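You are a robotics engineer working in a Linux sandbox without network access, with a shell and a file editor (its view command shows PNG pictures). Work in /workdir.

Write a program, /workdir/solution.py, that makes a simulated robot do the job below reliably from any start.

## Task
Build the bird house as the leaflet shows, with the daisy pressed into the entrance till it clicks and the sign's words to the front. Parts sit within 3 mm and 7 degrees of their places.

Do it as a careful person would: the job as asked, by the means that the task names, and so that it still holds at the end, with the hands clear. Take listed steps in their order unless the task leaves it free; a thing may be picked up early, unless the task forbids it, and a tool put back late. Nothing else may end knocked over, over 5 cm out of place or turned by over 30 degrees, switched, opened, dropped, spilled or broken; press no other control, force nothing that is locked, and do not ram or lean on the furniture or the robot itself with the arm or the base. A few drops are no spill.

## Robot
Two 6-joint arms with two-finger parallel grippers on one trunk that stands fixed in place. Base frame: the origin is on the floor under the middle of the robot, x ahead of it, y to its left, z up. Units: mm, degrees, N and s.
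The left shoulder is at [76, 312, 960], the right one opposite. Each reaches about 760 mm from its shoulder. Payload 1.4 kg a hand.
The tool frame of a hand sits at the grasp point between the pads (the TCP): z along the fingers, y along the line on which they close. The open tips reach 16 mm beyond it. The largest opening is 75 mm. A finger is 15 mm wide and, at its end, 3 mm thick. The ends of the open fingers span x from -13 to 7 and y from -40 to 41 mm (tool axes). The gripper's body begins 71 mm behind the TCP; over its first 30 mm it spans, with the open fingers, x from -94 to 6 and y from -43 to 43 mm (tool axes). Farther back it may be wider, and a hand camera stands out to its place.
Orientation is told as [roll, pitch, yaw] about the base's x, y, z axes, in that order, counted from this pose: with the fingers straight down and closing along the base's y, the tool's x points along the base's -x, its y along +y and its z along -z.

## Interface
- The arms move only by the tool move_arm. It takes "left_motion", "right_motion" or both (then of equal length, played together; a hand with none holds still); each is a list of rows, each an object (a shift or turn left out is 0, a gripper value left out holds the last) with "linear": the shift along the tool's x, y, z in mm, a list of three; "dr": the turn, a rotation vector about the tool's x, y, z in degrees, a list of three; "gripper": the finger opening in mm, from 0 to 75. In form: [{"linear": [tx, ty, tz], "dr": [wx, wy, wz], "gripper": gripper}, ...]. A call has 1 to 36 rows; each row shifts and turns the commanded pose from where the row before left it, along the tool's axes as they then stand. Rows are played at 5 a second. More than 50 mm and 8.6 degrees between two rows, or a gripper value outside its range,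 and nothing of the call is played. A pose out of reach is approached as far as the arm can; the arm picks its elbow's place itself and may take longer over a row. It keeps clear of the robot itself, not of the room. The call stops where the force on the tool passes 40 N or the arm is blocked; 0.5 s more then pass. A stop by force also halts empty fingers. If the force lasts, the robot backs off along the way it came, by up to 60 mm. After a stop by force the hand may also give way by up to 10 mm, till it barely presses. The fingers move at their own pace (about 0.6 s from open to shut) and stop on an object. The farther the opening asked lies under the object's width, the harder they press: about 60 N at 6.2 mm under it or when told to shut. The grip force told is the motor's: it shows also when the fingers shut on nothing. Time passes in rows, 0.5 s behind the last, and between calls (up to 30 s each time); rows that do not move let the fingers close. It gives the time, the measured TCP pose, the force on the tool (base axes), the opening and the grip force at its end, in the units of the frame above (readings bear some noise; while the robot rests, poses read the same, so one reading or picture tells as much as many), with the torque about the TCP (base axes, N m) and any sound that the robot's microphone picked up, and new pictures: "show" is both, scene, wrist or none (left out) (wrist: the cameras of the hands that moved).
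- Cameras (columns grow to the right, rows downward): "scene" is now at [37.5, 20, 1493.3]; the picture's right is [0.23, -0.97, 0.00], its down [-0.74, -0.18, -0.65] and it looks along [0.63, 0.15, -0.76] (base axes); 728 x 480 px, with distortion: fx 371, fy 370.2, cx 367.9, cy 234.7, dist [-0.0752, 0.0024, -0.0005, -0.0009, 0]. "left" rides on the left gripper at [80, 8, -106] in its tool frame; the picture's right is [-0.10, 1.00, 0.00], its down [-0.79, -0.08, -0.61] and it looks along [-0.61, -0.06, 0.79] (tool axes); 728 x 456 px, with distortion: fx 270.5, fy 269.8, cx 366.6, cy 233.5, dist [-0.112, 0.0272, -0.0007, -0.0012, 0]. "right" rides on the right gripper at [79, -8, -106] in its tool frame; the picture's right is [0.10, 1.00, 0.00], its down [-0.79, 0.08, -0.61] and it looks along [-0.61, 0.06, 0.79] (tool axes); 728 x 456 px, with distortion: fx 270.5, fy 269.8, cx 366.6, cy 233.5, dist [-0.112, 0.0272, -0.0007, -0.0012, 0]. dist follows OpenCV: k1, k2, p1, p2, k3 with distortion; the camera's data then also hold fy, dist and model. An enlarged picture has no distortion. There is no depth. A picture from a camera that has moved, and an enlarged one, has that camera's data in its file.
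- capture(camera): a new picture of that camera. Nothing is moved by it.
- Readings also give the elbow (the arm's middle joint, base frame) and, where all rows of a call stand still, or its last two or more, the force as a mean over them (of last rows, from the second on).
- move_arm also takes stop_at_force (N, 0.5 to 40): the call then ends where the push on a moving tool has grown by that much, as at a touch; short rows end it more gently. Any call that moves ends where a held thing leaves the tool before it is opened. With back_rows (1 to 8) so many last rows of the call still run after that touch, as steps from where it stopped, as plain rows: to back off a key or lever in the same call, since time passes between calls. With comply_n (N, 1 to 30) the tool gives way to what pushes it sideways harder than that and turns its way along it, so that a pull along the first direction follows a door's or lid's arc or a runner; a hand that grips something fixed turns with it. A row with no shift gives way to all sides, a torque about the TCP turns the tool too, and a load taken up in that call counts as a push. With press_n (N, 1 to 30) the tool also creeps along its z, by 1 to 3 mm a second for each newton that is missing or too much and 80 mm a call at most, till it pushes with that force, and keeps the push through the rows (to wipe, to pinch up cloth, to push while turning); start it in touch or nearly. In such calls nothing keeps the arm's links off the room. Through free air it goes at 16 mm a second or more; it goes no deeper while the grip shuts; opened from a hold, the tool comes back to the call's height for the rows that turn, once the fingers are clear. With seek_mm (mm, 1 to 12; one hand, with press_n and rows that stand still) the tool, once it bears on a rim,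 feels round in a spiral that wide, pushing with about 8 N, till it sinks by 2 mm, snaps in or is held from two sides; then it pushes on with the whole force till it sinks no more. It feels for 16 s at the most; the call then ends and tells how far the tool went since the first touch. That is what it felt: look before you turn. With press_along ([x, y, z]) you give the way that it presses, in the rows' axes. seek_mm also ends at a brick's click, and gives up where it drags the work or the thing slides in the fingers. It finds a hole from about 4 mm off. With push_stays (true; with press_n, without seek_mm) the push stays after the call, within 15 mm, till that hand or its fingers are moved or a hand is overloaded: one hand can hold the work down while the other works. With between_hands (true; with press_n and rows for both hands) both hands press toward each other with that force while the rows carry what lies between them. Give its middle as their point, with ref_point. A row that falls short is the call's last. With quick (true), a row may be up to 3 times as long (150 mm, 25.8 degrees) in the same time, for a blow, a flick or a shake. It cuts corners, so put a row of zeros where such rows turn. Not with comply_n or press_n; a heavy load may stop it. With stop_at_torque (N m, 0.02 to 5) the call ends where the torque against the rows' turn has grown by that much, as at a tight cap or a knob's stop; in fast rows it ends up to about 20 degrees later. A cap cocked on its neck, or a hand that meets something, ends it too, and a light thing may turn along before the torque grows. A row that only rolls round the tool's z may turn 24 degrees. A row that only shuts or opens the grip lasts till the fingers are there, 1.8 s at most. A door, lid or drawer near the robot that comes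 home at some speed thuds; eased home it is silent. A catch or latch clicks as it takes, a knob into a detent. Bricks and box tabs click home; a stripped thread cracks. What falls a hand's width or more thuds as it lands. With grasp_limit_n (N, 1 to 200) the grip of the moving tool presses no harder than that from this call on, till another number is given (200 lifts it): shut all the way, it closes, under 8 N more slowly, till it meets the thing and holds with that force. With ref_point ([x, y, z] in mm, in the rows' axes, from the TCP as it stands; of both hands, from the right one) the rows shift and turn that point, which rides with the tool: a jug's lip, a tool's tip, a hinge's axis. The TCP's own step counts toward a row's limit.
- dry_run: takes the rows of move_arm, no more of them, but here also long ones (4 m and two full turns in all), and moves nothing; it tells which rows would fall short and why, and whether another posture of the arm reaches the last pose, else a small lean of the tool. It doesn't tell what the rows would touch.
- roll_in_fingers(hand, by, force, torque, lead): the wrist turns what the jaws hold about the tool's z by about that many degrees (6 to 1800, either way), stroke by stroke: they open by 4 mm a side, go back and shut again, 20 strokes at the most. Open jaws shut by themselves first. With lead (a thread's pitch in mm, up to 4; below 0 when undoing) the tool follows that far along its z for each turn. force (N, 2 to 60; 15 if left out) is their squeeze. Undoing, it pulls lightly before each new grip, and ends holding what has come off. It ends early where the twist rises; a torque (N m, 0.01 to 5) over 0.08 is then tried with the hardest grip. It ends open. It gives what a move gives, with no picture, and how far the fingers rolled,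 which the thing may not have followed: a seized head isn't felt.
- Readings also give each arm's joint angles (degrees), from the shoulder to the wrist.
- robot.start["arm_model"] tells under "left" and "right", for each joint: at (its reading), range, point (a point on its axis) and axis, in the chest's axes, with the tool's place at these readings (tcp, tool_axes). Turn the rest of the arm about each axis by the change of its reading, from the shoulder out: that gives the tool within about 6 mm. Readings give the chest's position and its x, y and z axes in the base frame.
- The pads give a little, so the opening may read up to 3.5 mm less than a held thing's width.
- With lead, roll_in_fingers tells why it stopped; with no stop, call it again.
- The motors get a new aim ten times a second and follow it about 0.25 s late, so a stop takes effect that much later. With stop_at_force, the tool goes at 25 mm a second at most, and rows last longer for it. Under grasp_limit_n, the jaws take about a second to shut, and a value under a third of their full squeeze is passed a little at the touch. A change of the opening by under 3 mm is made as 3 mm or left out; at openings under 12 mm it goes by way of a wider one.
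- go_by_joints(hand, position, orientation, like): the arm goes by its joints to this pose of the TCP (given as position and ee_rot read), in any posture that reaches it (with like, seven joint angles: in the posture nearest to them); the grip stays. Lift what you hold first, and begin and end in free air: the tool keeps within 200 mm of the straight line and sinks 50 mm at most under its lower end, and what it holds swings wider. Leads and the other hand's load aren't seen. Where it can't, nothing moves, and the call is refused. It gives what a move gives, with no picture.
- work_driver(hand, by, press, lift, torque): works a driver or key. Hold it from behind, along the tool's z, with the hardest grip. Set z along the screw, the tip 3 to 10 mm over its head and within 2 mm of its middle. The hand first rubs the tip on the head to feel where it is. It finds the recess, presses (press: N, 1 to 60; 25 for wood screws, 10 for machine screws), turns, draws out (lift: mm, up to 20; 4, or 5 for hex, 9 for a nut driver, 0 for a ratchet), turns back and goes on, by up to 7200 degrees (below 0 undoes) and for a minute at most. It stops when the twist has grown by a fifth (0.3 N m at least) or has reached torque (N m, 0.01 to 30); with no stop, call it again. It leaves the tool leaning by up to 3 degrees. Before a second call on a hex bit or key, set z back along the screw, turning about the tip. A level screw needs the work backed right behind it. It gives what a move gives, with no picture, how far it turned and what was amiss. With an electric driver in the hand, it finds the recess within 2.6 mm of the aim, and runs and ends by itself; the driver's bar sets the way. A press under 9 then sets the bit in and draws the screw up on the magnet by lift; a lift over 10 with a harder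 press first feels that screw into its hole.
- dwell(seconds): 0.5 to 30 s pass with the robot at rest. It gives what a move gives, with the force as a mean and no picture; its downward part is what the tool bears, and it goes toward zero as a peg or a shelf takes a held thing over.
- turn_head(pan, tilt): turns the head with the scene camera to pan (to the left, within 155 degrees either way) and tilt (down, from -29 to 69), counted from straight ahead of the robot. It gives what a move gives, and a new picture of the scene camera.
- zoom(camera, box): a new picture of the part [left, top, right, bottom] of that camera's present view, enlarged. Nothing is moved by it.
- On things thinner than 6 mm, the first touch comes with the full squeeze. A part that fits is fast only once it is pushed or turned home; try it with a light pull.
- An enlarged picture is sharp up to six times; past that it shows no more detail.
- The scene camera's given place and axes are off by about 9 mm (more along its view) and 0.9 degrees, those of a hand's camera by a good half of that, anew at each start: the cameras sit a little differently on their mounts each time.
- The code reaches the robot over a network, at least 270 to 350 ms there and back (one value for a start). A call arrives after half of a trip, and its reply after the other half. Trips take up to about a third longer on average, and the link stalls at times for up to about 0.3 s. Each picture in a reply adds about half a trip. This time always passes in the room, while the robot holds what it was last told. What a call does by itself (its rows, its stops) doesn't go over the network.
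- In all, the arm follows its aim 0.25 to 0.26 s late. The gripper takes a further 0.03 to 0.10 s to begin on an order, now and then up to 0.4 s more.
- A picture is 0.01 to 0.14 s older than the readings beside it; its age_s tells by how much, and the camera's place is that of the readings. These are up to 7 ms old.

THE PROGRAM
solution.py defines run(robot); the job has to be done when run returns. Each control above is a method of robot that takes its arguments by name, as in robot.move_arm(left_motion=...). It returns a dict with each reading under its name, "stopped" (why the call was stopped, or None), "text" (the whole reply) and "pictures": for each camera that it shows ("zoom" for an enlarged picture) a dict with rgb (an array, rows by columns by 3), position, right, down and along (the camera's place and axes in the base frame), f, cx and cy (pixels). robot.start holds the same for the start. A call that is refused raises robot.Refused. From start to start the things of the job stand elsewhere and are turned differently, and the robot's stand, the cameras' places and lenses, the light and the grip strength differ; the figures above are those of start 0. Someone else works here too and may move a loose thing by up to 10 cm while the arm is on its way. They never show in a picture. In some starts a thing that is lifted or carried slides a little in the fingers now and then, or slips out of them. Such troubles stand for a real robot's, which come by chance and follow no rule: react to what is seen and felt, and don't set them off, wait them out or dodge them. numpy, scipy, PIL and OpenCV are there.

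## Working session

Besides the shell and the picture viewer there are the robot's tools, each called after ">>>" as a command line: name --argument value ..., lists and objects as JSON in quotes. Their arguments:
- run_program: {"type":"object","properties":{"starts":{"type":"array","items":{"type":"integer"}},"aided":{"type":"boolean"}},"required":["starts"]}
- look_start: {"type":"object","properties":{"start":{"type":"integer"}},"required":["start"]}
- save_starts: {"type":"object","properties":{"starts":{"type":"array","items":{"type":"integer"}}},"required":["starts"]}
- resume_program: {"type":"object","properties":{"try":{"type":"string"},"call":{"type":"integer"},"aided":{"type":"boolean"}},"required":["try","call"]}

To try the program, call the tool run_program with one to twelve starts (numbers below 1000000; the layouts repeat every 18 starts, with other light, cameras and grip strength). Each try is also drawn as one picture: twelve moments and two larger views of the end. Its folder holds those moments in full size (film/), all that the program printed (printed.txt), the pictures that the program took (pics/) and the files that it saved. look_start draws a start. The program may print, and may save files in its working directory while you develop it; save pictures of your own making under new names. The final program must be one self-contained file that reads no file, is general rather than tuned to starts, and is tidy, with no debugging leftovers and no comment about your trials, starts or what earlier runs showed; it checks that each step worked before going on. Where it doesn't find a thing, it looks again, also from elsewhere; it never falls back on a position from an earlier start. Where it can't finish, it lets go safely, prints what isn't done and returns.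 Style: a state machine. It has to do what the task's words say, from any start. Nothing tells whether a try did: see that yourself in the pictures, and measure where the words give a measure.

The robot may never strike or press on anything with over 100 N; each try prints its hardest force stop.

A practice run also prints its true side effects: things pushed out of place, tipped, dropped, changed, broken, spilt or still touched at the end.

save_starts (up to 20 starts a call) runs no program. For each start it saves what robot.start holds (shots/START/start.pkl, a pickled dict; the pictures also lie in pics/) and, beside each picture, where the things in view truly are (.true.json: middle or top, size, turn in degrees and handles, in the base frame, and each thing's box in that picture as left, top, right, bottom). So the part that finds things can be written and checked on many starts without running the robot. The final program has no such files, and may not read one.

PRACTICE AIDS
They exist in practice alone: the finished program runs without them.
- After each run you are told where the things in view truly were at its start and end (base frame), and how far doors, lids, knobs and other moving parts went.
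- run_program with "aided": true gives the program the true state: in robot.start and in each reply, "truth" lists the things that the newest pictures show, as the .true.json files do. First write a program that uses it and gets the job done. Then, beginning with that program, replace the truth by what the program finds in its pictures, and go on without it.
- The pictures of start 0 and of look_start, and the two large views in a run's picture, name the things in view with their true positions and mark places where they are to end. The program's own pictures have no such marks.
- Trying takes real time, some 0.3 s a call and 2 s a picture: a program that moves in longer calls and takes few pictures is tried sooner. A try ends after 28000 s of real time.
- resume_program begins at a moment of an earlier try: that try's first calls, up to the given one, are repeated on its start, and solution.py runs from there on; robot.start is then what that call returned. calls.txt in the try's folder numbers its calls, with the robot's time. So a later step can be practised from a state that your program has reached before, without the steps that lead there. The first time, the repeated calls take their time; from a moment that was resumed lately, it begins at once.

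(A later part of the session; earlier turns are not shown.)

```bash
cd /workdir && cat src/c_parts.py src/d_arm.py
```

```text
# ---------------------------------------------------------------- the kit
# Each part has x to its right and y to its back, and its origin where it bears on what carries it.

def mirrored(half):
    """A whole outline from its right half, which is listed from the bottom up."""
    return list(half) + [(-x, z) for x, z in half[::-1] if x]


def peg(width, thick, length, taper=0.8):
    return slab(mirrored([(width / 2 - taper, -length), (width / 2, 2.5 - length), (width / 2, 0)]), thick)


def on_faces(outline, thick):
    return [mark(outline, side * thick / 2, UPRIGHT) for side in (-1, 1)]


POST_HOLES = [(42, 64), (-42, 64), (42, -20), (-42, -20)]
PLATE = Shape([block(200, 160, -16, 0)],
              [mark(rectangle(13, 13, x, y), 0) for x, y in POST_HOLES]
              + [mark(rectangle(41, 5, x, -68), 0) for x in (-60, 60)] + [mark(rectangle(9, 5, -73.5, -46), 0)]
              + [mark(oval(24, 13, x, y, 20), 0) for x, y in ((2, -38), (-2, -54), (2, -70))])

POST_SIDE = np.array([(10, -10, 0), (10, -2.6, 0), (5.7, -2.6, 0), (5.7, 2.6, 0), (10, 2.6, 0)])
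POST = Shape([Prism(np.concatenate([apply(turn(Z * 90 * k), POST_SIDE)[:, :2] for k in range(4)]), 0, 100),
              peg(12, 12, 11)], (), 2.5)
WALL = Shape([slab(mirrored([(34, 0), (35.5, 3), (35.5, 97), (34, 100)]), 4)], (), 2.5)
GABLE_OUTLINE = mirrored([(34, 0), (35.5, 3), (35.5, 119), (0, 154)])
GABLE = Shape([slab(GABLE_OUTLINE, 4)], (), 2.5)
ENTRANCE_HEIGHT = 84
ENTRANCE = Shape([slab(GABLE_OUTLINE, 4)],
                 [rim for size in (25, 28, 39) for rim in on_faces(oval(size, size, 0, ENTRANCE_HEIGHT), 4)], 2.5)
PICKET = np.array(mirrored([(5, 0), (5, 33), (0, 40)]))
FENCE = Shape([slab(PICKET + (x, 0), 5) for x in (-24, -8, 8, 24)]
              + [block(64, 4, low, low + 7) for low in (0, 20)] + [peg(40, 4, 11)], (), 1.5)
SIGN = Shape([peg(8, 4, 11.5), block(15, 11, 0, 4), block(12, 4, 4, 46), slab(oval(48, 32, 0, 60), 6)], (), 1.5)
BIRD = Shape([Prism(oval(4, 4, corners=16), -11, -9.5), Prism(oval(6, 6, corners=16), -9.5, 0),
              Prism(oval(12, 12, corners=16), 0, 3.6), slab(oval(30.3, 21.4, 0, 14), 14),
              slab(oval(14, 14, 12, 27), 12), slab([(17.5, 24.6), (25.5, 26.4), (17.5, 29.2)], 4),
              slab([(-11.9, 12.8), (-6.7, 20), (-22.8, 31.8), (-28, 24.5)], 6)],
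             on_faces(oval(2.2, 2.2, 14, 29, 8), 12), 1.2, smooth=True)
PETAL = oval(16, 12.4, 19.3, 0, 16)
DAISY = Shape([Prism(ring(24, 17), -9, 0), Prism(ring(30, 17), 0, 15)]
              + [Prism(PETAL, 0, 3, turn(Z * 45 * k)) for k in range(8)], (), 1.5)
ROOF_SLOPE = [(0, 0), (66, -66), (69.5, -62.5), (3.5, 3.5)]
ROOF = Shape([slab(ROOF_SLOPE, 122), slab([(-x, z) for x, z in ROOF_SLOPE[::-1]], 122), block(14, 122, 2, 26),
              block(12, 78, -17.5, -4)], [mark(rectangle(7, 7), 26)])

BOARD = Shape([block(280, 300, -6, 0)], (), 6)
TABLE_TOP, BOARD_TOP, PLATE_TOP = 750.0, 756.0, 766.0

# Colours, as the two contrasts of View.tones less those of the table.
LAWN, BROWN, GREEN, WHITE = (0.47, 0.17), (-0.39, 0.32), (0.2, 0.14), (0.03, -0.09)
PINK, BLUE, YELLOW = (-0.3, 0.0), (0.6, -0.5), (-0.22, 0.8)


@dataclasses.dataclass(eq=False)
class Grasp:
    """The hand's pose in a part's frame, and the part's width between the fingers."""
    hand: np.ndarray
    width: float
    tilt: float = 0.0
    cost: float = 0.0


def grasps(point, closing, width, depth=6.0, cost=0.0, turns=(0, 180), tilts=range(-120, 121, 10)):
    """Ways for the hand to hold a point of a part, at many tilts; closing is the heading of the closing line."""
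    return [Grasp(tool_pose(point, closing - 90 + flip, tilt) @ shift(0, 0, -depth), width, tilt, cost)
            for flip in turns for tilt in tilts]


def tip_grasps(point, width, thick, cost, turns=(0, 180)):
    """Ways to hold a part across its width with the fingers' corners alone, as it lies on one of its faces."""
    found = []
    for flip, side, slant in itertools.product(turns, (-1, 1), range(-50, 51, 10)):
        tilt, down = side * (90 - slant), apply(turn(Z * (flip - 90)), side * X)
        hand = tool_pose(point, flip - 90, tilt) @ shift(side * 3.5 * np.sign(slant), 0, -13.5)
        lowest = ((apply(hand, [(-6, 0, 16), (6, 0, 16)]) - point) @ down).max()
        found.append(Grasp(shift(down * (thick / 2 - 1.7 - lowest)) @ hand, width, tilt, cost))
    return found


def ranked(holds, tilt, leeway=30):
    """The grasps, with a cost for straying from a tilt, best first."""
    return sorted((dataclasses.replace(g, cost=g.cost + (abs(g.tilt - tilt) / leeway) ** 1.5) for g in holds),
                  key=lambda g: g.cost)


def hull(*solids):
    return Shape(solids, (), 9)


def lying(height, middle, sides=(90, -90)):
    """A part's poses on its faces, about the point of the table under its middle."""
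    return [shift(0, 0, height) @ turn(X * side) @ shift(0, 0, -middle) for side in sides]


class Kind:
    """A kind of part.

    shape, solid: its look and its rough solid; patch: the part of it that has the colour. twins: in how many turns about its z it is the same.
    rests: its poses on a flat top. mouth: its points that first meet its place, sink mm before it is home.
    slack: how far these may be off in x and y. wobble: how far it may sit off its place (mm and degrees).
    tilt: the hand's tilt that suits it best.
    """

    def __init__(self, name, shape, solid, colour, twins, rests, mouth, sink, slack, wobble, holds, tilt=25,
                 patch=None, rolls=False):
        self.rolls = rolls
        self.name, self.shape, self.solid, self.colour, self.rests = name, shape, solid, colour, rests
        self.mouth, self.sink, self.slack, self.wobble = np.array(mouth, float), sink, np.array(slack), wobble
        self.twins = [turn(Z * 360 * k / twins) for k in range(twins)]
        self.grasps = ranked(holds, tilt)
        self.balls = np.c_[solid.points, np.zeros(len(solid.points))]
        self.patch = solid if patch is None else hull(*shape.solids[patch])


PEG_WOBBLE, PANEL_WOBBLE = (0.5, 0.5, 0.5, 1, 1, 3), (0.8, 0.6, 0.5, 1, 0.8, 1)
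PANEL_MOUTH = [(-34, 0, 0), (34, 0, 0)]
GABLE_SOLID = hull(slab(mirrored([(35.5, 0), (35.5, 119), (0, 154)]), 4))


def gable_grasps(turns):
    return (grasps((0, 0, 126), 90, 4, turns=turns) + grasps((0, 0, 112), 90, 4, 6, 0.2, turns)
            + grasps((0, 0, 112), 0, 71, 9, 1.5, turns) + tip_grasps((0, 0, 112), 71, 4, 4, turns))


A_POST = Kind("post", POST, hull(block(20, 20, 0, 100), block(12, 12, -11, 0)), WHITE, 4,
              lying(10, 50, (90,)) + [shift(0, 0, 11)], [(0, 0, -11)], 11, (0.5, 0.5), PEG_WOBBLE,
              grasps((0, 0, 80), 90, 20, 3, turns=(0,)) + grasps((0, 0, 80), 90, 20, 11, 2, (0,)))
A_WALL = Kind("side wall", WALL, hull(block(71, 4, 0, 100)), GREEN, 2,
              lying(2, 50, (90,)), PANEL_MOUTH, 100, (1.3, 0.45), PANEL_WOBBLE,
              grasps((0, 0, 82), 90, 4, turns=(0,)) + grasps((0, 0, 89), 90, 4, 6, 0.4, (0,))
              + grasps((-12, 0, 87), 90, 4, 6, 0.8) + tip_grasps((0, 0, 85), 71, 4, 4, (0,)))
A_GABLE = Kind("plain gable", GABLE, GABLE_SOLID, GREEN, 2,
               lying(2, 70, (90,)), PANEL_MOUTH, 100, (1.3, 0.45), PANEL_WOBBLE, gable_grasps((0,)))
AN_ENTRANCE = Kind("entrance gable", ENTRANCE, GABLE_SOLID, GREEN, 1,
                   lying(2, 70), PANEL_MOUTH, 100, (1.3, 0.45), PANEL_WOBBLE, gable_grasps((0, 180)))
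A_DAISY = Kind("daisy", DAISY, hull(Prism(oval(24, 24, corners=8), -9, 0), Prism(oval(55, 55, corners=12), 0, 2),
                                    Prism(oval(30, 30, corners=24), 0, 15)), YELLOW, 8,
               [shift(0, 0, 9), shift(0, 0, 15) @ turn(X * 180)], [(0, 0, -9)], 9, (0.5, 0.5), PEG_WOBBLE,
               [g for closing in (0, 15, 30) for g in grasps((0, 0, 9.7), closing, 30, 12, turns=(0,))], 0,
               slice(1, 2), True)
A_SIGN = Kind("sign", SIGN, hull(block(8, 4, -11.5, 0), block(15, 11, 0, 4), block(12, 4, 4, 46),
                                 slab(oval(48, 32, 0, 60, 12), 6)), PINK, 1,
              lying(4.3, 35), [(0, 0, -11.5)], 11.5, (0.7, 0.4), PEG_WOBBLE,
              grasps((0, 0, 60), 90, 6) + grasps((0, 0, 60), 0, 48, 5, 0.5) + tip_grasps((0, 0, 60), 48, 6, 4),
              patch=slice(3, 4))
A_FENCE = Kind("fence", FENCE, hull(block(64, 5, 0, 27), block(58, 5, 27, 40), block(40, 4, -11, 0)), WHITE, 2,
               lying(2.5, 15, (90,)), [(-19, 0, -11), (19, 0, -11)], 11, (0.7, 0.4), (0.5, 0.5, 0.5, 2, 0.5, 1),
               grasps((0, 0, 24), 90, 5, turns=(0,)) + grasps((0, 0, 23.5), 0, 64, 7, 0.6, (0,), range(-60, 61, 5))
               + [g for x in (12, 22) for g in grasps((x, 0, 26), 90, 5, 8, x / 40)]
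               + tip_grasps((0, 0, 23.5), 64, 5, 4, (0,)))
A_ROOF = Kind("roof", ROOF, hull(*ROOF.solids), WHITE, 2,
              [shift(0, 0, 66)], [(0, -39, -17.5), (0, 39, -17.5)], 17.5, (2.0, 0.7), (1, 1, 1, 1.5, 2, 1.5),
              grasps((0, 0, 13), 0, 14, 11, turns=(0,)))
A_BIRD = Kind("bird", BIRD, hull(block(6, 6, -11, 0), block(12, 12, 0, 4), slab(oval(30, 21, 0, 14, 8), 14),
                                 block(14, 12, 20, 34, 12), block(53, 6, 22, 30, -1)), BLUE, 1,
              [shift(0, 0, 11)] + lying(7, 14), [(0, 0, -11)], 11, (0.5, 0.5), (0.5, 0.5, 0.5, 2, 2, 4),
              grasps((0, 0, 15), 90, 14, 8) + grasps((-1.2, 0, 25.5), 0, 53, 7, 1.0)
              + tip_grasps((-1.2, 0, 25.5), 53, 14, 2), patch=slice(3, 7), rolls=True)

STEADYING = ranked(grasps((0, 0, 131), 90, 4), 70, 15)

# The leaflet's steps: each part, its place on the plate, and the earlier steps whose parts guide it there.
Step = collections.namedtuple("Step", "kind slot guides")
STEPS = [Step(A_POST, shift(x, y, 0), ()) for x, y in POST_HOLES] + [
    Step(A_WALL, standing(42, 22, 0, 90), (2, 0)), Step(A_WALL, standing(-42, 22, 0, 90), (3, 1)),
    Step(A_GABLE, shift(0, 64, 0), (1, 0)), Step(AN_ENTRANCE, shift(0, -20, 0), (3, 2)),
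    Step(A_DAISY, shift(0, -22, ENTRANCE_HEIGHT) @ UPRIGHT, (7,)), Step(A_SIGN, shift(-73.5, -46, 0), ()),
    Step(A_FENCE, shift(-60, -68, 0), ()), Step(A_FENCE, shift(60, -68, 0), ()),
    Step(A_ROOF, shift(0, 22, 154), (7, 6)), Step(A_BIRD, shift(0, 22, 180), (12,))]

# The holders on the two boards: the part that each carries, its place, and its width, depth and height.
HOLDERS = {"left": [(A_POST, (x, -110, 12), (24, 24, 12)) for x in (105, 35, -35, -105)]
           + [(A_WALL, (x, -20, 0), (84, 16, 20)) for x in (65, -65)]
           + [(A_GABLE, (-65, 90, 0), (84, 16, 20)), (AN_ENTRANCE, (65, 90, 0), (84, 16, 20))],
           "right": [(A_SIGN, (95, -30, 12), (20, 16, 12)), (A_BIRD, (100, 85, 12), (18, 18, 12))]
           + [(A_FENCE, (x, -110, 12), (52, 16, 12)) for x in (-85, 15)]}
BOARDS = {side: Shape(BOARD.solids + [block(w, d, 0, h, x, y) for _, (x, y, _), (w, d, h) in holders], (), 5)
          for side, holders in HOLDERS.items()}


# ---------------------------------------------------------------- arms

JOINTS = [0, 1, 3, 4, 5, 6]
STIFFNESS = np.array([80, 80, 80, 15, 10, 10])  # N m per radian
FINEST = 5.0  # pixels per mm, beyond which no picture is enlarged


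class Chain:
    """The joints of one arm."""

    def __init__(self, model, chest):
        self.rest = np.array(model["at"])[JOINTS]
        self.range = np.array(model["range"])[JOINTS]
        self.points = np.array(model["point"])[JOINTS] + chest
        self.axes = unit(np.array(model["axis"])[JOINTS])
        self.tool = frame(Rotation.from_matrix(np.array(model["tool_axes"]).T).as_matrix(), model["tcp"] + chest)
        self.skews = np.array([np.cross(np.eye(3), axis) for axis in self.axes])
        self.squares = self.skews @ self.skews

    def forward(self, joints):
        """Tool poses, and the joints' points and axes, for rows of joint angles."""
        angles = np.radians(joints - self.rest)[..., None, None]
        turns = np.eye(3) + np.sin(angles) * self.skews + (1 - np.cos(angles)) * self.squares
        links = np.tile(np.eye(4), (len(joints), 6, 1, 1))
        links[..., :3, :3] = turns
        links[..., :3, 3] = self.points - np.einsum("njab,jb->nja", turns, self.points)
        for k in range(1, 6):
            links[:, k] = links[:, k - 1] @ links[:, k]
        points = np.einsum("njab,jb->nja", links[..., :3, :3], self.points) + links[..., :3, 3]
        return links[:, 5] @ self.tool, points, np.einsum("njab,jb->nja", links[..., :3, :3], self.axes)

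    def solve(self, poses):
        """Joint angles for tool poses, and how far each misses its pose."""
        poses = np.array(poses).reshape(-1, 4, 4)
        side = self.axes[0, 2]
        away = poses[:, :3, 3] - self.points[0]
        heading = np.degrees(np.arctan2(away[:, 1], away[:, 0]))
        twist = wrap(np.degrees(np.arctan2(-poses[:, 0, 1], poses[:, 1, 1])) - heading)
        joints = np.tile([0.0, 50.0, 75.0, 35.0, 90.0, 0.0], (len(poses), 1))
        joints[:, 0], joints[:, 5] = side * heading, -side * twist
        for _ in range(16):
            tools, points, axes = self.forward(joints)
            miss = np.c_[poses[:, :3, 3] - tools[:, :3, 3],
                         200 * Rotation.from_matrix(poses[:, :3, :3] @ tools[:, :3, :3].swapaxes(1, 2)).as_rotvec()]
            if norm(miss).max() < 0.05:
                break
            slopes = np.concatenate([np.cross(axes, tools[:, None, :3, 3] - points), 200 * axes], 2)
            step = np.degrees(np.linalg.solve(slopes @ slopes.swapaxes(1, 2) + 40 * np.eye(6),
                                              slopes @ miss[..., None]))[..., 0]
            joints += step * np.minimum(1, 25 / (np.abs(step).max(1, keepdims=True) + 1e-9))
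        return joints, norm(miss)

    def room(self, joints):
        room = np.minimum(joints - self.range[:, 0], self.range[:, 1] - joints).min(1)
        return np.minimum(room, (joints[:, 2] - 15) / 2)


SIDEWAYS = frame(np.array([Y, Z, X]).T)
FINGER_FACE = np.array([(0.6, 14.7), (2.55, 14.7), (7.7, -12.7), (22.15, -46.5), (0.6, -46.5)])
FINGER_MARKS = {side: Shape([], [mark(FINGER_FACE * (side, 1), 6.0, SIDEWAYS)], 1.0) for side in (-1, 1)}
FINGER_PROFILE = np.array([(-0.7, 17), (3.5, 17), (9, -12), (24.5, -47), (26, -62), (1, -62)])
FINGER_BLADE = np.array([(7, 17), (-7, 17), (-52, -33), (-88, -55), (-88, -62), (7, -62)])
FINGERS = {side: Shape([Prism(FINGER_PROFILE * (side, 1), -6, 7, SIDEWAYS), slab(FINGER_BLADE, 4, 1.5 * side)], (), 50)
           for side in (-1, 1)}
PALM = Shape([block(102, 90, -90, -59, -43)], (), 50)


def finger_rim(points):
    return (points[:, 2] > -45) & ((np.abs(points[:, 1]) > 1) | (points[:, 2] > 14.6))


class Arm:
    """One arm with its hand and camera. It learns where the hand truly is from what that camera sees.

    The unknowns are six joint offsets, six joint gains, a shift of the shoulder and a shift and turn of the tool.
    """

    SPREAD = np.r_[1.3, 1, 1, 3, 3, 3, [0.5] * 6, 12, 12, 4, [2.5] * 3, [0.4] * 3]
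    NOISE = np.r_[[0.9] * 3, [0.18] * 3]

    def __init__(self, link, name):
        start = link.robot.start
        self.link, self.name, self.side = link, name, 1 if name == "left" else -1
        self.chain = Chain(start["arm_model"][name], np.array(start["chest position"]))
        self.shoulder = self.chain.points[0]
        self.lens = View(start["pictures"][name])
        self.mount = inv(self.read) @ self.lens.pose
        self.errors, self.covariance = np.zeros(len(self.SPREAD)), np.diag(self.SPREAD ** 2)
        self.aim = self.read

    def reading(self, key):
        return self.link.latest[f"{self.name}_{key}"]

    @property
    def read(self):
        angles = Rotation.from_euler("xyz", self.reading("ee_rot"), degrees=True)
        return frame(angles.as_matrix(), self.reading("position")) @ DOWN

    @property
    def joints(self):
        return np.array(self.reading("joint angles"))[JOINTS]

    @property
    def gap(self):
        return self.reading("finger_gap")

    @property
    def force(self):
        return np.array(self.reading("force"))

    @property
    def pose(self):
        return self.model(self.read, self.joints, self.errors)

    @property
    def lag(self):
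        """Where the aim lies, seen from the hand."""
        return inv(self.read) @ self.aim

    def bent(self, joints, errors):
        return joints + errors[:6] + errors[6:12] * (joints - (0, 40, 70, 50, 90, 0)) / 50

    def model(self, read, joints, errors):
        plain, true = self.chain.forward(np.array([joints, self.bent(joints, errors)]))[0]
        return shift(errors[12:15]) @ true @ inv(plain) @ read @ nudge(errors[15:])

    def forward(self, joints):
        """True tool poses, and the joints' points and axes, for rows of joint readings."""
        tools, points, axes = self.chain.forward(self.bent(joints, self.errors))
        return shift(self.errors[12:15]) @ tools @ nudge(self.errors[15:]), points + self.errors[12:15], axes

    def solve(self, goals):
        """Joint readings for true poses, and for each the degrees left to the nearest end of a joint's way."""
        joints, miss = self.chain.solve(shift(-self.errors[12:15]) @ np.array(goals) @ inv(nudge(self.errors[15:])))
        joints = 2 * joints - self.bent(joints, self.errors)
        return joints, np.where(miss < 1, self.chain.room(joints), -20 - miss)

    def reads_for(self, goals):
        """The readings at which the hand is truly at the goals."""
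        joints = self.solve(goals)[0]
        return [read @ inv(self.model(read, q, self.errors)) @ goal
                for goal, q, read in zip(goals, joints, self.chain.forward(joints)[0])]

    def strain(self, force, point=None):
        """The lead of the aim at which the soft joints exert a force (through a point) and no twist."""
        joints = self.joints
        tools, points, axes = self.forward(joints[None])
        levers = ((tools[0, :3, 3] if point is None else point) - points[0]) / 1000
        bend = np.degrees(np.cross(axes[0], levers) @ force / STIFFNESS)
        here, there = self.chain.forward(np.array([joints, joints + bend]))[0]
        return inv(here) @ there

    def learn(self, pose):
        """Takes in that the hand has been seen at this pose."""
        read, joints = self.read, self.joints
        for _ in range(2):
            guess = self.model(read, joints, self.errors)
            slopes = np.array([offset(guess, self.model(read, joints, self.errors + step)) / 0.1
                               for step in np.eye(len(self.errors)) * 0.1]).T
            spread = slopes @ self.covariance @ slopes.T + np.diag(2 * self.NOISE ** 2)
            gain = self.covariance @ slopes.T @ np.linalg.inv(spread)
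            self.errors = self.errors + gain @ offset(guess, pose)
            self.covariance = self.covariance - gain @ slopes @ self.covariance
        self.covariance += np.diag((0.02 * self.SPREAD) ** 2)

    def cover(self, pose=np.eye(4)):
        """What of the hand may hide things from its camera."""
        return [(FINGERS[s], pose @ shift(0, s * self.gap / 2, 0)) for s in (-1, 1)] + [(PALM, pose)]

    def picture(self, points=None, margin=12):
        """A picture, placed in the tool's frame; enlarged so that it holds the points (in that frame) if given."""
        if points is None:
            view = self.link.capture(self.name)
        else:
            view = self.link.enlarge(self.name, self.lens, apply(inv(self.mount), points), margin)
        view.pose = self.mount
        return view

    def calibrate(self):
        """Finds where the camera sits on the hand, from the outline of the fingers at two openings."""
        items, given = [], self.mount
        for opening in (20, 75):
            self.grip(opening)
            view = self.picture([(6, y, z) for y in (-45, 45) for z in (16, -30)])
            items += [(view, FINGER_MARKS[s], lambda v, at=shift(0, s * self.gap / 2, 0):
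                       given @ inv(nudge(v)) @ inv(given) @ at, (), finger_rim) for s in (-1, 1)]
        fit = Fit(items, [5, 5, 8, 0.4, 0.4, 0.4])
        fit.search(grid((11, 0.6), (11, 0.6), (18, 1.5), None, None, None), 2.4).refine((12, 8, 5, 3, 2, 2))
        if fit.support > 0.5:
            self.mount = given @ nudge(fit.value)
        return fit.support > 0.5

    def rows(self, reads, speed):
        """Rows that take the aim through poses, starting and ending gently."""
        poses = [self.aim] + list(reads)
        lengths = [max(norm(d[:3]) / speed, norm(d[3:]) / min(7.5, speed / 3.5), 1e-6)
                   for d in map(offset, poses[:-1], poses[1:])]
        counts = np.maximum(1, np.ceil(lengths)).astype(int)
        steps = []
        for k, count in enumerate(counts):
            marks = list(np.arange(1, count + 1) / count)
            if k == 0 and lengths[k] > 0.9:
                marks.insert(0, 0.35 / count)
            if k == len(counts) - 1 and lengths[k] > 0.9:
                marks.insert(-1, 1 - 0.3 / count)
            steps += [between(poses[k], poses[k + 1], share) for share in marks]
        return steps

    def motion(self, steps):
        return [{"linear": d[:3].tolist(), "dr": d[3:].tolist()} for d in map(offset, [self.aim] + steps, steps)]

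    def play(self, steps, opening=None, **options):
        """Takes the aim through these poses, one to a row where it can. Tells whether nothing stopped it."""
        steps = [between(a, b, (k + 1) / count) for a, b in zip([self.aim] + steps, steps)
                 for count in [1 + int(max(norm(offset(a, b).reshape(2, 3)) / (48, 8.3)))] for k in range(count)]
        for first in range(0, len(steps), 36):
            part = steps[first:first + 36]
            rows = self.motion(part)
            if opening is not None:
                rows[0]["gripper"] = float(opening)
            reply = self.link.call("move_arm", **{f"{self.name}_motion": rows}, **options)
            cut = reply["stopped"] is not None or "out of reach" in reply["text"]
            self.aim = self.read if cut else part[-1]
            if cut:
                return False
        return True

    def grip(self, opening, **options):
        self.play([self.aim], opening, **options)

    def go(self, *goals, speed=30, lag=np.eye(4), **options):
        """Moves through true poses, allowing for a lag."""
        return self.play(self.rows([read @ lag for read in self.reads_for(goals)], speed), **options)

    def settle(self, goal, within=1.0):
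        """Corrects the aim until the hand is at the goal."""
        wanted = self.reads_for([goal])[0]
        for _ in range(5):
            miss = offset(self.read, wanted)
            if norm(miss[:3]) < within and norm(miss[3:]) < within:
                return
            self.play(self.rows([self.aim @ nudge(miss * (1.0 if norm(miss[:3]) > 3 else 0.75))], 10))


class Link:
    """The line to the robot; it keeps the latest readings."""

    def __init__(self, robot):
        self.robot, self.latest = robot, dict(robot.start)

    def call(self, control, **arguments):
        try:
            reply = getattr(self.robot, control)(**arguments)
        except self.robot.Refused as refusal:
            raise Trouble(f"the robot refused a call ({refusal})") from refusal
        if "left_position" in reply:
            self.latest = reply
        return reply

    def capture(self, camera):
        return View(self.call("capture", camera=camera)["pictures"][camera])

    def enlarge(self, camera, lens, points, margin):
        """An enlarged picture that holds the points, which are given in the camera's axes."""
        pixels = lens.pixels(points)
        size = np.array([lens.width, lens.height])
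        low, high = (pixels.min(0) - margin).clip(0, size), (pixels.max(0) + margin).clip(0, size)
        finest = lens.focal[0] / max(np.median(points[:, 2]), 100) / FINEST
        half = size * max(((high - low) / size).max(), 1 / 6, finest) / 2
        if half[0] > 0.42 * size[0]:
            return self.capture(camera)
        middle = ((low + high) / 2).clip(half, size - half)
        box = [int(round(v)) for v in (*(middle - half), *(middle + half))]
        return View(self.call("zoom", camera=camera, box=box)["pictures"]["zoom"])
```

```bash
cd /workdir && cat src/e_plan.py; cat src/h_job.py
```

```text
# ---------------------------------------------------------------- planning clear moves

def finger_balls():
    """Small balls (x, y, z, radius) over both faces of the finger that closes from +y."""
    rows = []
    for z in (16, 12, 7, 1, -6, -14, -23, -33, -45, -57):
        back = np.interp(z, (-55, -33, 16), (-88, -52, -6))
        thick = np.interp(z, (-60, -46, -12, 16), (24, 22, 7.7, 2.5))
        margin = np.interp(z, (-50, 16), (3, 1))
        for x in np.linspace(back, 6, 3 + int((6 - back) / 14)):
            rows += [(x, 0, z, 1), (x, thick, z, margin)]
    return np.array(rows)


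FINGER_BALLS = finger_balls()
BODY_BALLS = np.array([(x, y, z, 11) for x in np.linspace(-87, -1, 6) for y in np.linspace(-36, 36, 5)
                       for z in (-68, -94)]
                      + [(-44, 0, -120, 50), (-44, 0, -160, 55), (90, 0, -118, 28), (60, 0, -122, 16),
                         (30, 0, -125, 16)])
TABLE = hull(block(2000, 2400, 700, TABLE_TOP, 800)), np.eye(4)
STAND = hull(block(284, 846, 600, 894)), np.eye(4)
SURROUNDINGS = [TABLE, STAND]
# The leaflet on its stand, the nail lamp and the plants, from the middle between the two boards.
CUSHION = np.sign(oval(2, 2, corners=16)) * np.abs(oval(2, 2, corners=16)) ** 0.5
SCENERY = hull(Prism([(190, TABLE_TOP), (420, TABLE_TOP), (300, 1040)], -220, 230, UPRIGHT),
               Prism(CUSHION * (93, 106) + (146, -578), TABLE_TOP, 795),
               Prism(CUSHION * (83, 90) + (148, -578), 795, 843),
               block(400, 900, TABLE_TOP, 1050, 540, -700))


def hand_balls(opening):
    finger = FINGER_BALLS + (0, opening / 2, 0, 0)
    return np.concatenate([finger, finger * (1, -1, 1, 1), BODY_BALLS])


def placed(balls, poses):
    """The balls at each of several poses."""
    poses = np.array(poses).reshape(-1, 4, 4)
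    centres = balls[:, :3] @ poses[:, :3, :3].swapaxes(1, 2) + poses[:, None, :3, 3]
    return np.concatenate([centres, np.broadcast_to(balls[:, 3:], centres.shape[:2] + (1,))], 2)


def arm_balls(arm, joints, balls):
    """The hand's balls and those of the forearm, for rows of joint readings."""
    tools, points, _ = arm.forward(np.reshape(joints, (-1, 6)))
    share = np.linspace(0, 1, 5)[:, None]
    forearm = points[:, 2:3] * (1 - share) + points[:, 3:4] * share
    return np.concatenate([placed(balls, tools), np.concatenate([forearm, np.full((len(tools), 5, 1), 52)], 2)], 1)


class Room:
    """What stands in the way: shapes at their poses, and the balls of the other arm."""

    FAR = 36.0

    def __init__(self, things, balls=None):
        self.solids, self.balls = [(solid, inv(pose)) for shape, pose in things for solid in shape.solids], balls

    def gap(self, balls):
        """For each row of balls the least distance to anything."""
        flat = balls.reshape(-1, 4)
        gap = np.full(len(flat), self.FAR)
        reach = flat[:, 3:] + self.FAR
        for solid, back in self.solids:
            p = apply(solid.back @ back, flat[:, :3])
            near = (p + reach > (*solid.outline.min(0), solid.low)) & (p - reach < (*solid.outline.max(0), solid.high))
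            near = np.flatnonzero(near.all(1))
            if len(near):
                gap[near] = np.minimum(gap[near], solid.depth(apply(back, flat[near, :3])) - flat[near, 3])
        if self.balls is not None:
            for ball in self.balls:
                gap = np.minimum(gap, norm(flat[:, :3] - ball[:3]) - flat[:, 3] - ball[3])
        return gap.reshape(balls.shape[:-1]).min(-1)


def route(arm, goal, room, balls, margin=14.0):
    """True poses that lead the hand clear to the goal, by way of raised postures where needed; or None."""
    (end,), (slack,) = arm.solve([goal])
    ends = np.array([arm.joints, end])
    end_gaps, end_places = room.gap(arm_balls(arm, ends, balls)), arm.forward(ends)[0][:, :3, 3]
    if slack < 0 or end_gaps[1] < -4:
        return None
    legs = {}

    def leg(a, b):
        if (a, b) not in legs:
            steps = int(np.abs(np.subtract(a, b) * (3, 3, 2, 1.5, 1.5, 1)).max() / 7) + 2
            joints = np.linspace(a, b, steps)
            away = norm(arm.forward(joints)[0][:, None, :3, 3] - end_places)
            needed = np.minimum(margin, (end_gaps - 1.5 + 0.15 * away).min(1))
            legs[a, b] = joints[1:] if (room.gap(arm_balls(arm, joints, balls)) >= needed).all() else None
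        return legs[a, b]

    def climbs(joints):
        """Chains of postures that lead up from one, straight at first or not, each with its cost."""
        (lifted,), (room_left,) = arm.solve(shift(0, 0, 50) @ arm.forward(joints[None])[0])
        for cost, chain in [(0, [joints]), (12, [joints, lifted])][:1 + (room_left > 2)]:
            yield cost, list(map(tuple, chain))
            for lift, fold in itertools.product((4, 9, 15, 24, 35), (0, 18)):
                raised = chain[-1] + (0, -lift - fold, fold, lift, 0, 0)
                yield cost + lift + fold, list(map(tuple, chain + [raised.clip(*(arm.chain.range + (5, -5)).T)]))

    for _, stations in sorted((a + b, up + down[::-1]) for (a, up), (b, down) in itertools.product(*map(climbs, ends))):
        pairs = list(zip(stations, stations[1:]))
        if all(leg(*pair) is not None for pair in sorted(pairs, key=lambda pair: norm(np.subtract(*pair)))):
            return [pose for pair in pairs for pose in arm.forward(leg(*pair))[0]][:-1] + [goal]
    return None


Way = collections.namedtuple("Way", "cost part back")
Plan = collections.namedtuple("Plan", "cost arm grasp pick place goal")
PICK_PLAY, PLACE_PLAY, RISE, HOVER = 14, 8, 35, 18


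def opening_for(grasp, play):
    return min(75, grasp.width + play)


def backs(hand, length=45.0):
    """The shifts by which an open hand may leave a part: along its fingers, more upward, or straight up."""
    return [unit(up * Z - hand[:3, 2]) * length for up in (0, 1.5, 50)]


@functools.cache
def usable_grasps(arm, kind):
    """The grasps at which the open hand is clear of the part itself and its camera sees the part's mouth."""
    own = Room([(kind.solid, np.eye(4))])
    return [g for g in kind.grasps if own.gap(placed(hand_balls(opening_for(g, PICK_PLAY)), g.hand))[0] > 0
            and arm.lens.inside(arm.lens.pixels(apply(inv(g.hand @ arm.mount), kind.mouth)), 14).all()]


def ways(arm, kind, chosen, pose, out, room, play, twins=None):
    """For each chosen grasp that works with the part at this pose, its best Way. The shift out frees the part."""
    options = [(grasp, pose @ twin) for grasp in chosen for twin in twins or kind.twins
               if (pose @ twin @ grasp.hand)[2, 2] < 0.4]
    if not options:
        return {}
    hands = np.array([part @ grasp.hand for grasp, part in options])
    joints, slack = arm.solve(hands)
    clear = (slack > 3) & (room.gap(arm_balls(arm, joints, BODY_BALLS)) > 0.5)
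    options, hands = list(itertools.compress(options, clear)), hands[clear]
    if not options:
        return {}
    stations = np.array([[hand, shift(out / 2) @ hand, shift(out) @ hand]
                         + [shift(back * share) @ hand for back in backs(hand) for share in (0.3, 0.6, 1)]
                         for hand in hands])
    joints, slack = arm.solve(stations.reshape(-1, 4, 4))
    found = {}
    for (grasp, part), hand, joints, slack in zip(options, hands, joints.reshape(-1, 12, 6), slack.reshape(-1, 12)):
        if slack[:3].min() < 3:
            continue
        balls = arm_balls(arm, joints, hand_balls(opening_for(grasp, play)))
        gap = np.minimum(room.gap(balls), Room([STAND]).gap(balls) - 9)
        gap[3:][Room([(kind.solid, part)]).gap(balls[3:]) <= 0] = 0
        for n, back in enumerate(backs(hand)):
            used = [0, 1, 2, 3 + 3 * n, 4 + 3 * n, 5 + 3 * n]
            if slack[used].min() > 3 and gap[used].min() > 0.5:
                cost = 8 / slack[used].min() + 4 / (1 + gap[used].min()) + 0.3 * abs(n - (grasp.width > 66))
                if grasp not in found or cost < found[grasp].cost:
                    found[grasp] = Way(cost, part, back)
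    return found


def pick_ways(arm, part, chosen, room):
    """The ways in which the arm can take a part; of a part that it holds, the one in which it has it."""
    if part.held:
        return {arm.present_grasp(): Way(0, None, None)} if arm.part is part else {}
    return ways(arm, part.kind, chosen, part.pose, part.out, room, PICK_PLAY)


def place_ways(arm, kind, chosen, goal, room, play=PLACE_PLAY):
    return ways(arm, kind, chosen, goal.pose, goal.out, room, play)


def best_plan(arm, picks, places, goal):
    return min((Plan(grasp.cost + picks[grasp].cost + places[grasp].cost + goal.cost, arm, grasp, picks[grasp],
                     places[grasp], goal) for grasp in picks if grasp in places), key=cost_of, default=None)


def cost_of(option):
    return np.inf if option is None else option.cost


def direct_plan(arms, part, goal, room):
    """The best way to take a part to its goal with one grasp; or None."""
    best = None
    for arm in arms:
        usable = usable_grasps(arm, part.kind)
        for first in range(0, 1 if part.held else len(usable), 16):
            if cost_of(best) < usable[first].cost + goal.cost + 1:
                break
            picks = pick_ways(arm, part, usable[first:first + 16], room)
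            best = min(best, best_plan(arm, picks, place_ways(arm, part.kind, picks, goal, room), goal), key=cost_of)
    return best


def detour_plan(arms, part, goal, stops, room):
    """The first leg of a way to the goal on which the part is put down and taken anew, once or twice; or None."""
    def at(place, play):
        return {arm: place_ways(arm, part.kind, usable_grasps(arm, part.kind), place, room, play) for arm in arms}

    def leg(picks, places, end):
        return min((best_plan(arm, picks[arm], places[arm], end) for arm in arms), key=cost_of)

    picks = {arm: pick_ways(arm, part, usable_grasps(arm, part.kind), room) for arm in arms}
    at_goal = at(goal, PLACE_PLAY)
    if not any(picks.values()) or not any(at_goal.values()):
        return None
    at_stops = [at(stop, PICK_PLAY) for stop in stops]
    firsts = [leg(picks, {arm: place_ways(arm, part.kind, picks[arm], stop, room) for arm in arms}
                  if part.held else found, stop) for stop, found in zip(stops, at_stops)]
    onward = [cost_of(leg(found, at_goal, goal)) for found in at_stops]
    totals = np.add(list(map(cost_of, firsts)), onward)
    if not np.isfinite(totals).any():
        totals = np.array([first.cost + min([cost_of(leg(found, other, stop)) + cost for stop, other, cost
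                                             in zip(stops, at_stops, onward) if cost < np.inf], default=np.inf)
                           if first else np.inf for first, found in zip(firsts, at_stops)])
    return firsts[totals.argmin()]._replace(cost=totals.min()) if np.isfinite(totals).any() else None


# ---------------------------------------------------------------- the job

PATIENCE = 24  # surveys and setbacks in a row that bring the house no further


class Job:
    """The state machine: each state is a method that gives the next one."""

    def __init__(self, robot):
        self.link = Link(robot)
        self.scene = Scene(self.link)
        self.hands = [Hand(self.link, name, self.scene) for name in ("left", "right")]
        for hand, other in zip(self.hands, self.hands[::-1]):
            hand.other = other
        self.unready = list(self.hands)
        self.part = self.plan = self.steadying = self.base = None
        self.fruitless, self.fewest_open = 0, len(STEPS)

    def run(self, state):
        while state:
            try:
                state = state()
            except Trouble as trouble:
                print(f"Setback: {trouble}.")
                self.fruitless += 1
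                state = self.recover if self.fruitless < PATIENCE else self.give_up

    def survey(self):
        self.fruitless, self.plan = self.fruitless + 1, None
        if self.fruitless > PATIENCE:
            return self.give_up
        for hand in self.hands:
            hand.park()
        self.scene.survey()
        return self.take_bearings if self.unready else self.choose

    def take_bearings(self):
        self.unready[0].take_bearings()
        self.unready.pop(0).park()
        return self.take_bearings if self.unready else self.survey

    def choose(self):
        """Picks the next step of the leaflet, the part for it and the way to get it there."""
        scene, steps = self.scene, self.scene.open_steps()
        if not steps:
            return self.finish
        if len(steps) < self.fewest_open:
            self.fruitless, self.fewest_open = 0, len(steps)
        kind, held = STEPS[steps[0]].kind, [hand.part for hand in self.hands if hand.part]
        if held and held[0].kind is not kind:
            return self.stow
        astray = (np.abs(offset(scene.home(), scene.bases["plate"])) > (12, 12, 9, 9, 9, 6)).any()
        can_shove = astray and not held and len(steps) < len(STEPS)
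        if can_shove and steps[0] <= 4:
            return self.turn_plate
        goal = scene.slot(steps[0])
        if len(steps) == len(STEPS):
            goal = min(map(scene.slot, (2, 3)), key=lambda place: norm(place.pose[:3, 3] - self.hands[0].shoulder))
        parts = held or sorted((part for part in scene.standing() if part.kind is kind and part.step is None),
                               key=lambda part: norm(part.pose[:3, 3] - scene.bases["plate"][:3, 3]))
        if not parts:
            return self.search
        for planner in (self.plan_direct, self.plan_by_socket, self.plan_by_rest):
            for self.part in parts:
                self.plan = planner(self.part, goal)
                if self.plan:
                    return self.steady if held else self.pick
            if can_shove:
                return self.turn_plate
        if held:
            return self.stow
        raise Trouble(f"the {kind.name} cannot be brought to its place")

    def search(self):
        """Looks with the hands' cameras for parts that the head's camera does not show."""
        for hand in self.hands:
            hand.look_around()
            hand.park()
        return self.survey

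    def stow(self):
        """Gets rid of a held part that cannot go to its place now."""
        hand = next(hand for hand in self.hands if hand.part)
        self.part, room = hand.part, hand.room()
        stops = self.scene.holders(self.part.kind) + self.scene.rests(self.part)
        self.plan = min((direct_plan([hand], self.part, stop, room) for stop in stops), key=cost_of, default=None)
        if self.plan:
            return self.carry
        hand.put_down()
        return self.survey

    def plan_direct(self, part, goal):
        hands = sorted(self.hands, key=lambda hand: norm(hand.shoulder - part.pose[:3, 3]))
        if part.kind is not A_DAISY:
            return direct_plan(hands, part, goal, hands[0].room(part))
        gable = self.scene.built(goal.guides[0])
        for hand in hands:
            helper = hand.other
            found = ways(helper, gable.kind, STEADYING, self.scene.pose_of(gable), Z, helper.room(gable), PICK_PLAY)
            for grasp in sorted(found, key=lambda grasp: grasp.cost + found[grasp].cost)[:3]:
                balls = arm_balls(helper, helper.solve([found[grasp].part @ grasp.hand])[0], hand_balls(12))[0]
                if plan := direct_plan([hand], part, goal, Room(self.scene.obstacles(part), balls)):
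                    self.steadying = gable, grasp, found[grasp]
                    return plan
        return None

    def plan_by_socket(self, part, goal):
        return detour_plan(self.hands, part, goal, self.scene.sockets(part, goal), self.hands[0].room(part))

    def plan_by_rest(self, part, goal):
        stops = self.scene.sockets(part, goal) + self.scene.rests(part)
        return detour_plan(self.hands, part, goal, stops, self.hands[0].room(part))

    @property
    def two_handed(self):
        return self.part.kind is A_DAISY and self.plan.goal.step is not None

    def turn_plate(self):
        scene = self.scene
        strokes = [(stroke, hand, handle) for handle in map(scene.built, range(8)) if handle
                   for hand in self.hands if (stroke := hand.stroke(handle, scene.home()))]
        if not strokes:
            raise Trouble("the plate cannot be turned")
        stroke, hand, handle = min(strokes, key=lambda option: option[0][0])
        hand.shove(handle, *stroke[1:])
        return self.survey

    def pick(self):
        self.plan.arm.take(self.part, self.plan)
        return self.steady

    def steady(self):
        """The other hand takes hold of the gable into which the daisy is pressed."""
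        if self.two_handed:
            self.plan.arm.other.grasp(*self.steadying)
        return self.carry

    def carry(self):
        self.base = self.plan.arm.carry(self.plan)
        return self.insert

    def insert(self):
        hand = self.plan.arm
        if not self.plan.goal.sink:
            hand.lay_down(self.plan, self.base)
        elif self.two_handed:
            hand.press_home(hand.enter(self.plan, self.base))
        else:
            hand.push_home(hand.enter(self.plan, self.base))
        return self.release

    def release(self):
        self.plan.arm.let_go(self.plan.grasp, self.plan.place)
        if self.two_handed:
            self.plan.arm.other.let_go(*self.steadying[1:])
        return self.check

    def check(self):
        """Looks, from a second place if need be, whether the part sits as it should."""
        hand, part, goal = self.plan.arm, self.part, self.plan.goal
        seat = hand.sight_seat(part, self.plan)
        if seat is None or not seated(part.kind, goal.slot, seat):
            hand.step_back()
            seat = hand.sight_seat(part, self.plan)
        if seat is None:
            raise Trouble(f"the {part.kind.name} is not to be seen in its place")
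        self.scene.settle(part, goal, seat)
        if part.step != goal.step:
            raise Trouble(f"the {part.kind.name} does not sit right")
        return self.survey

    def recover(self):
        if self.plan:
            self.plan.grasp.cost += 1.5
        for hand in sorted(self.hands, key=lambda hand: not hand.part):
            hand.back_off()
        return self.survey

    def finish(self):
        print("The bird house is built.")

    def give_up(self):
        for hand in self.hands:
            for action in (hand.back_off, *[hand.put_down] * bool(hand.part), hand.park):
                try:
                    action()
                except Trouble as trouble:
                    print(f"While letting go: {trouble}.")
        print("Not done:", ", ".join(STEPS[step].kind.name for step in self.scene.open_steps()))


def run(robot):
    job = Job(robot)
    job.run(job.survey)
```

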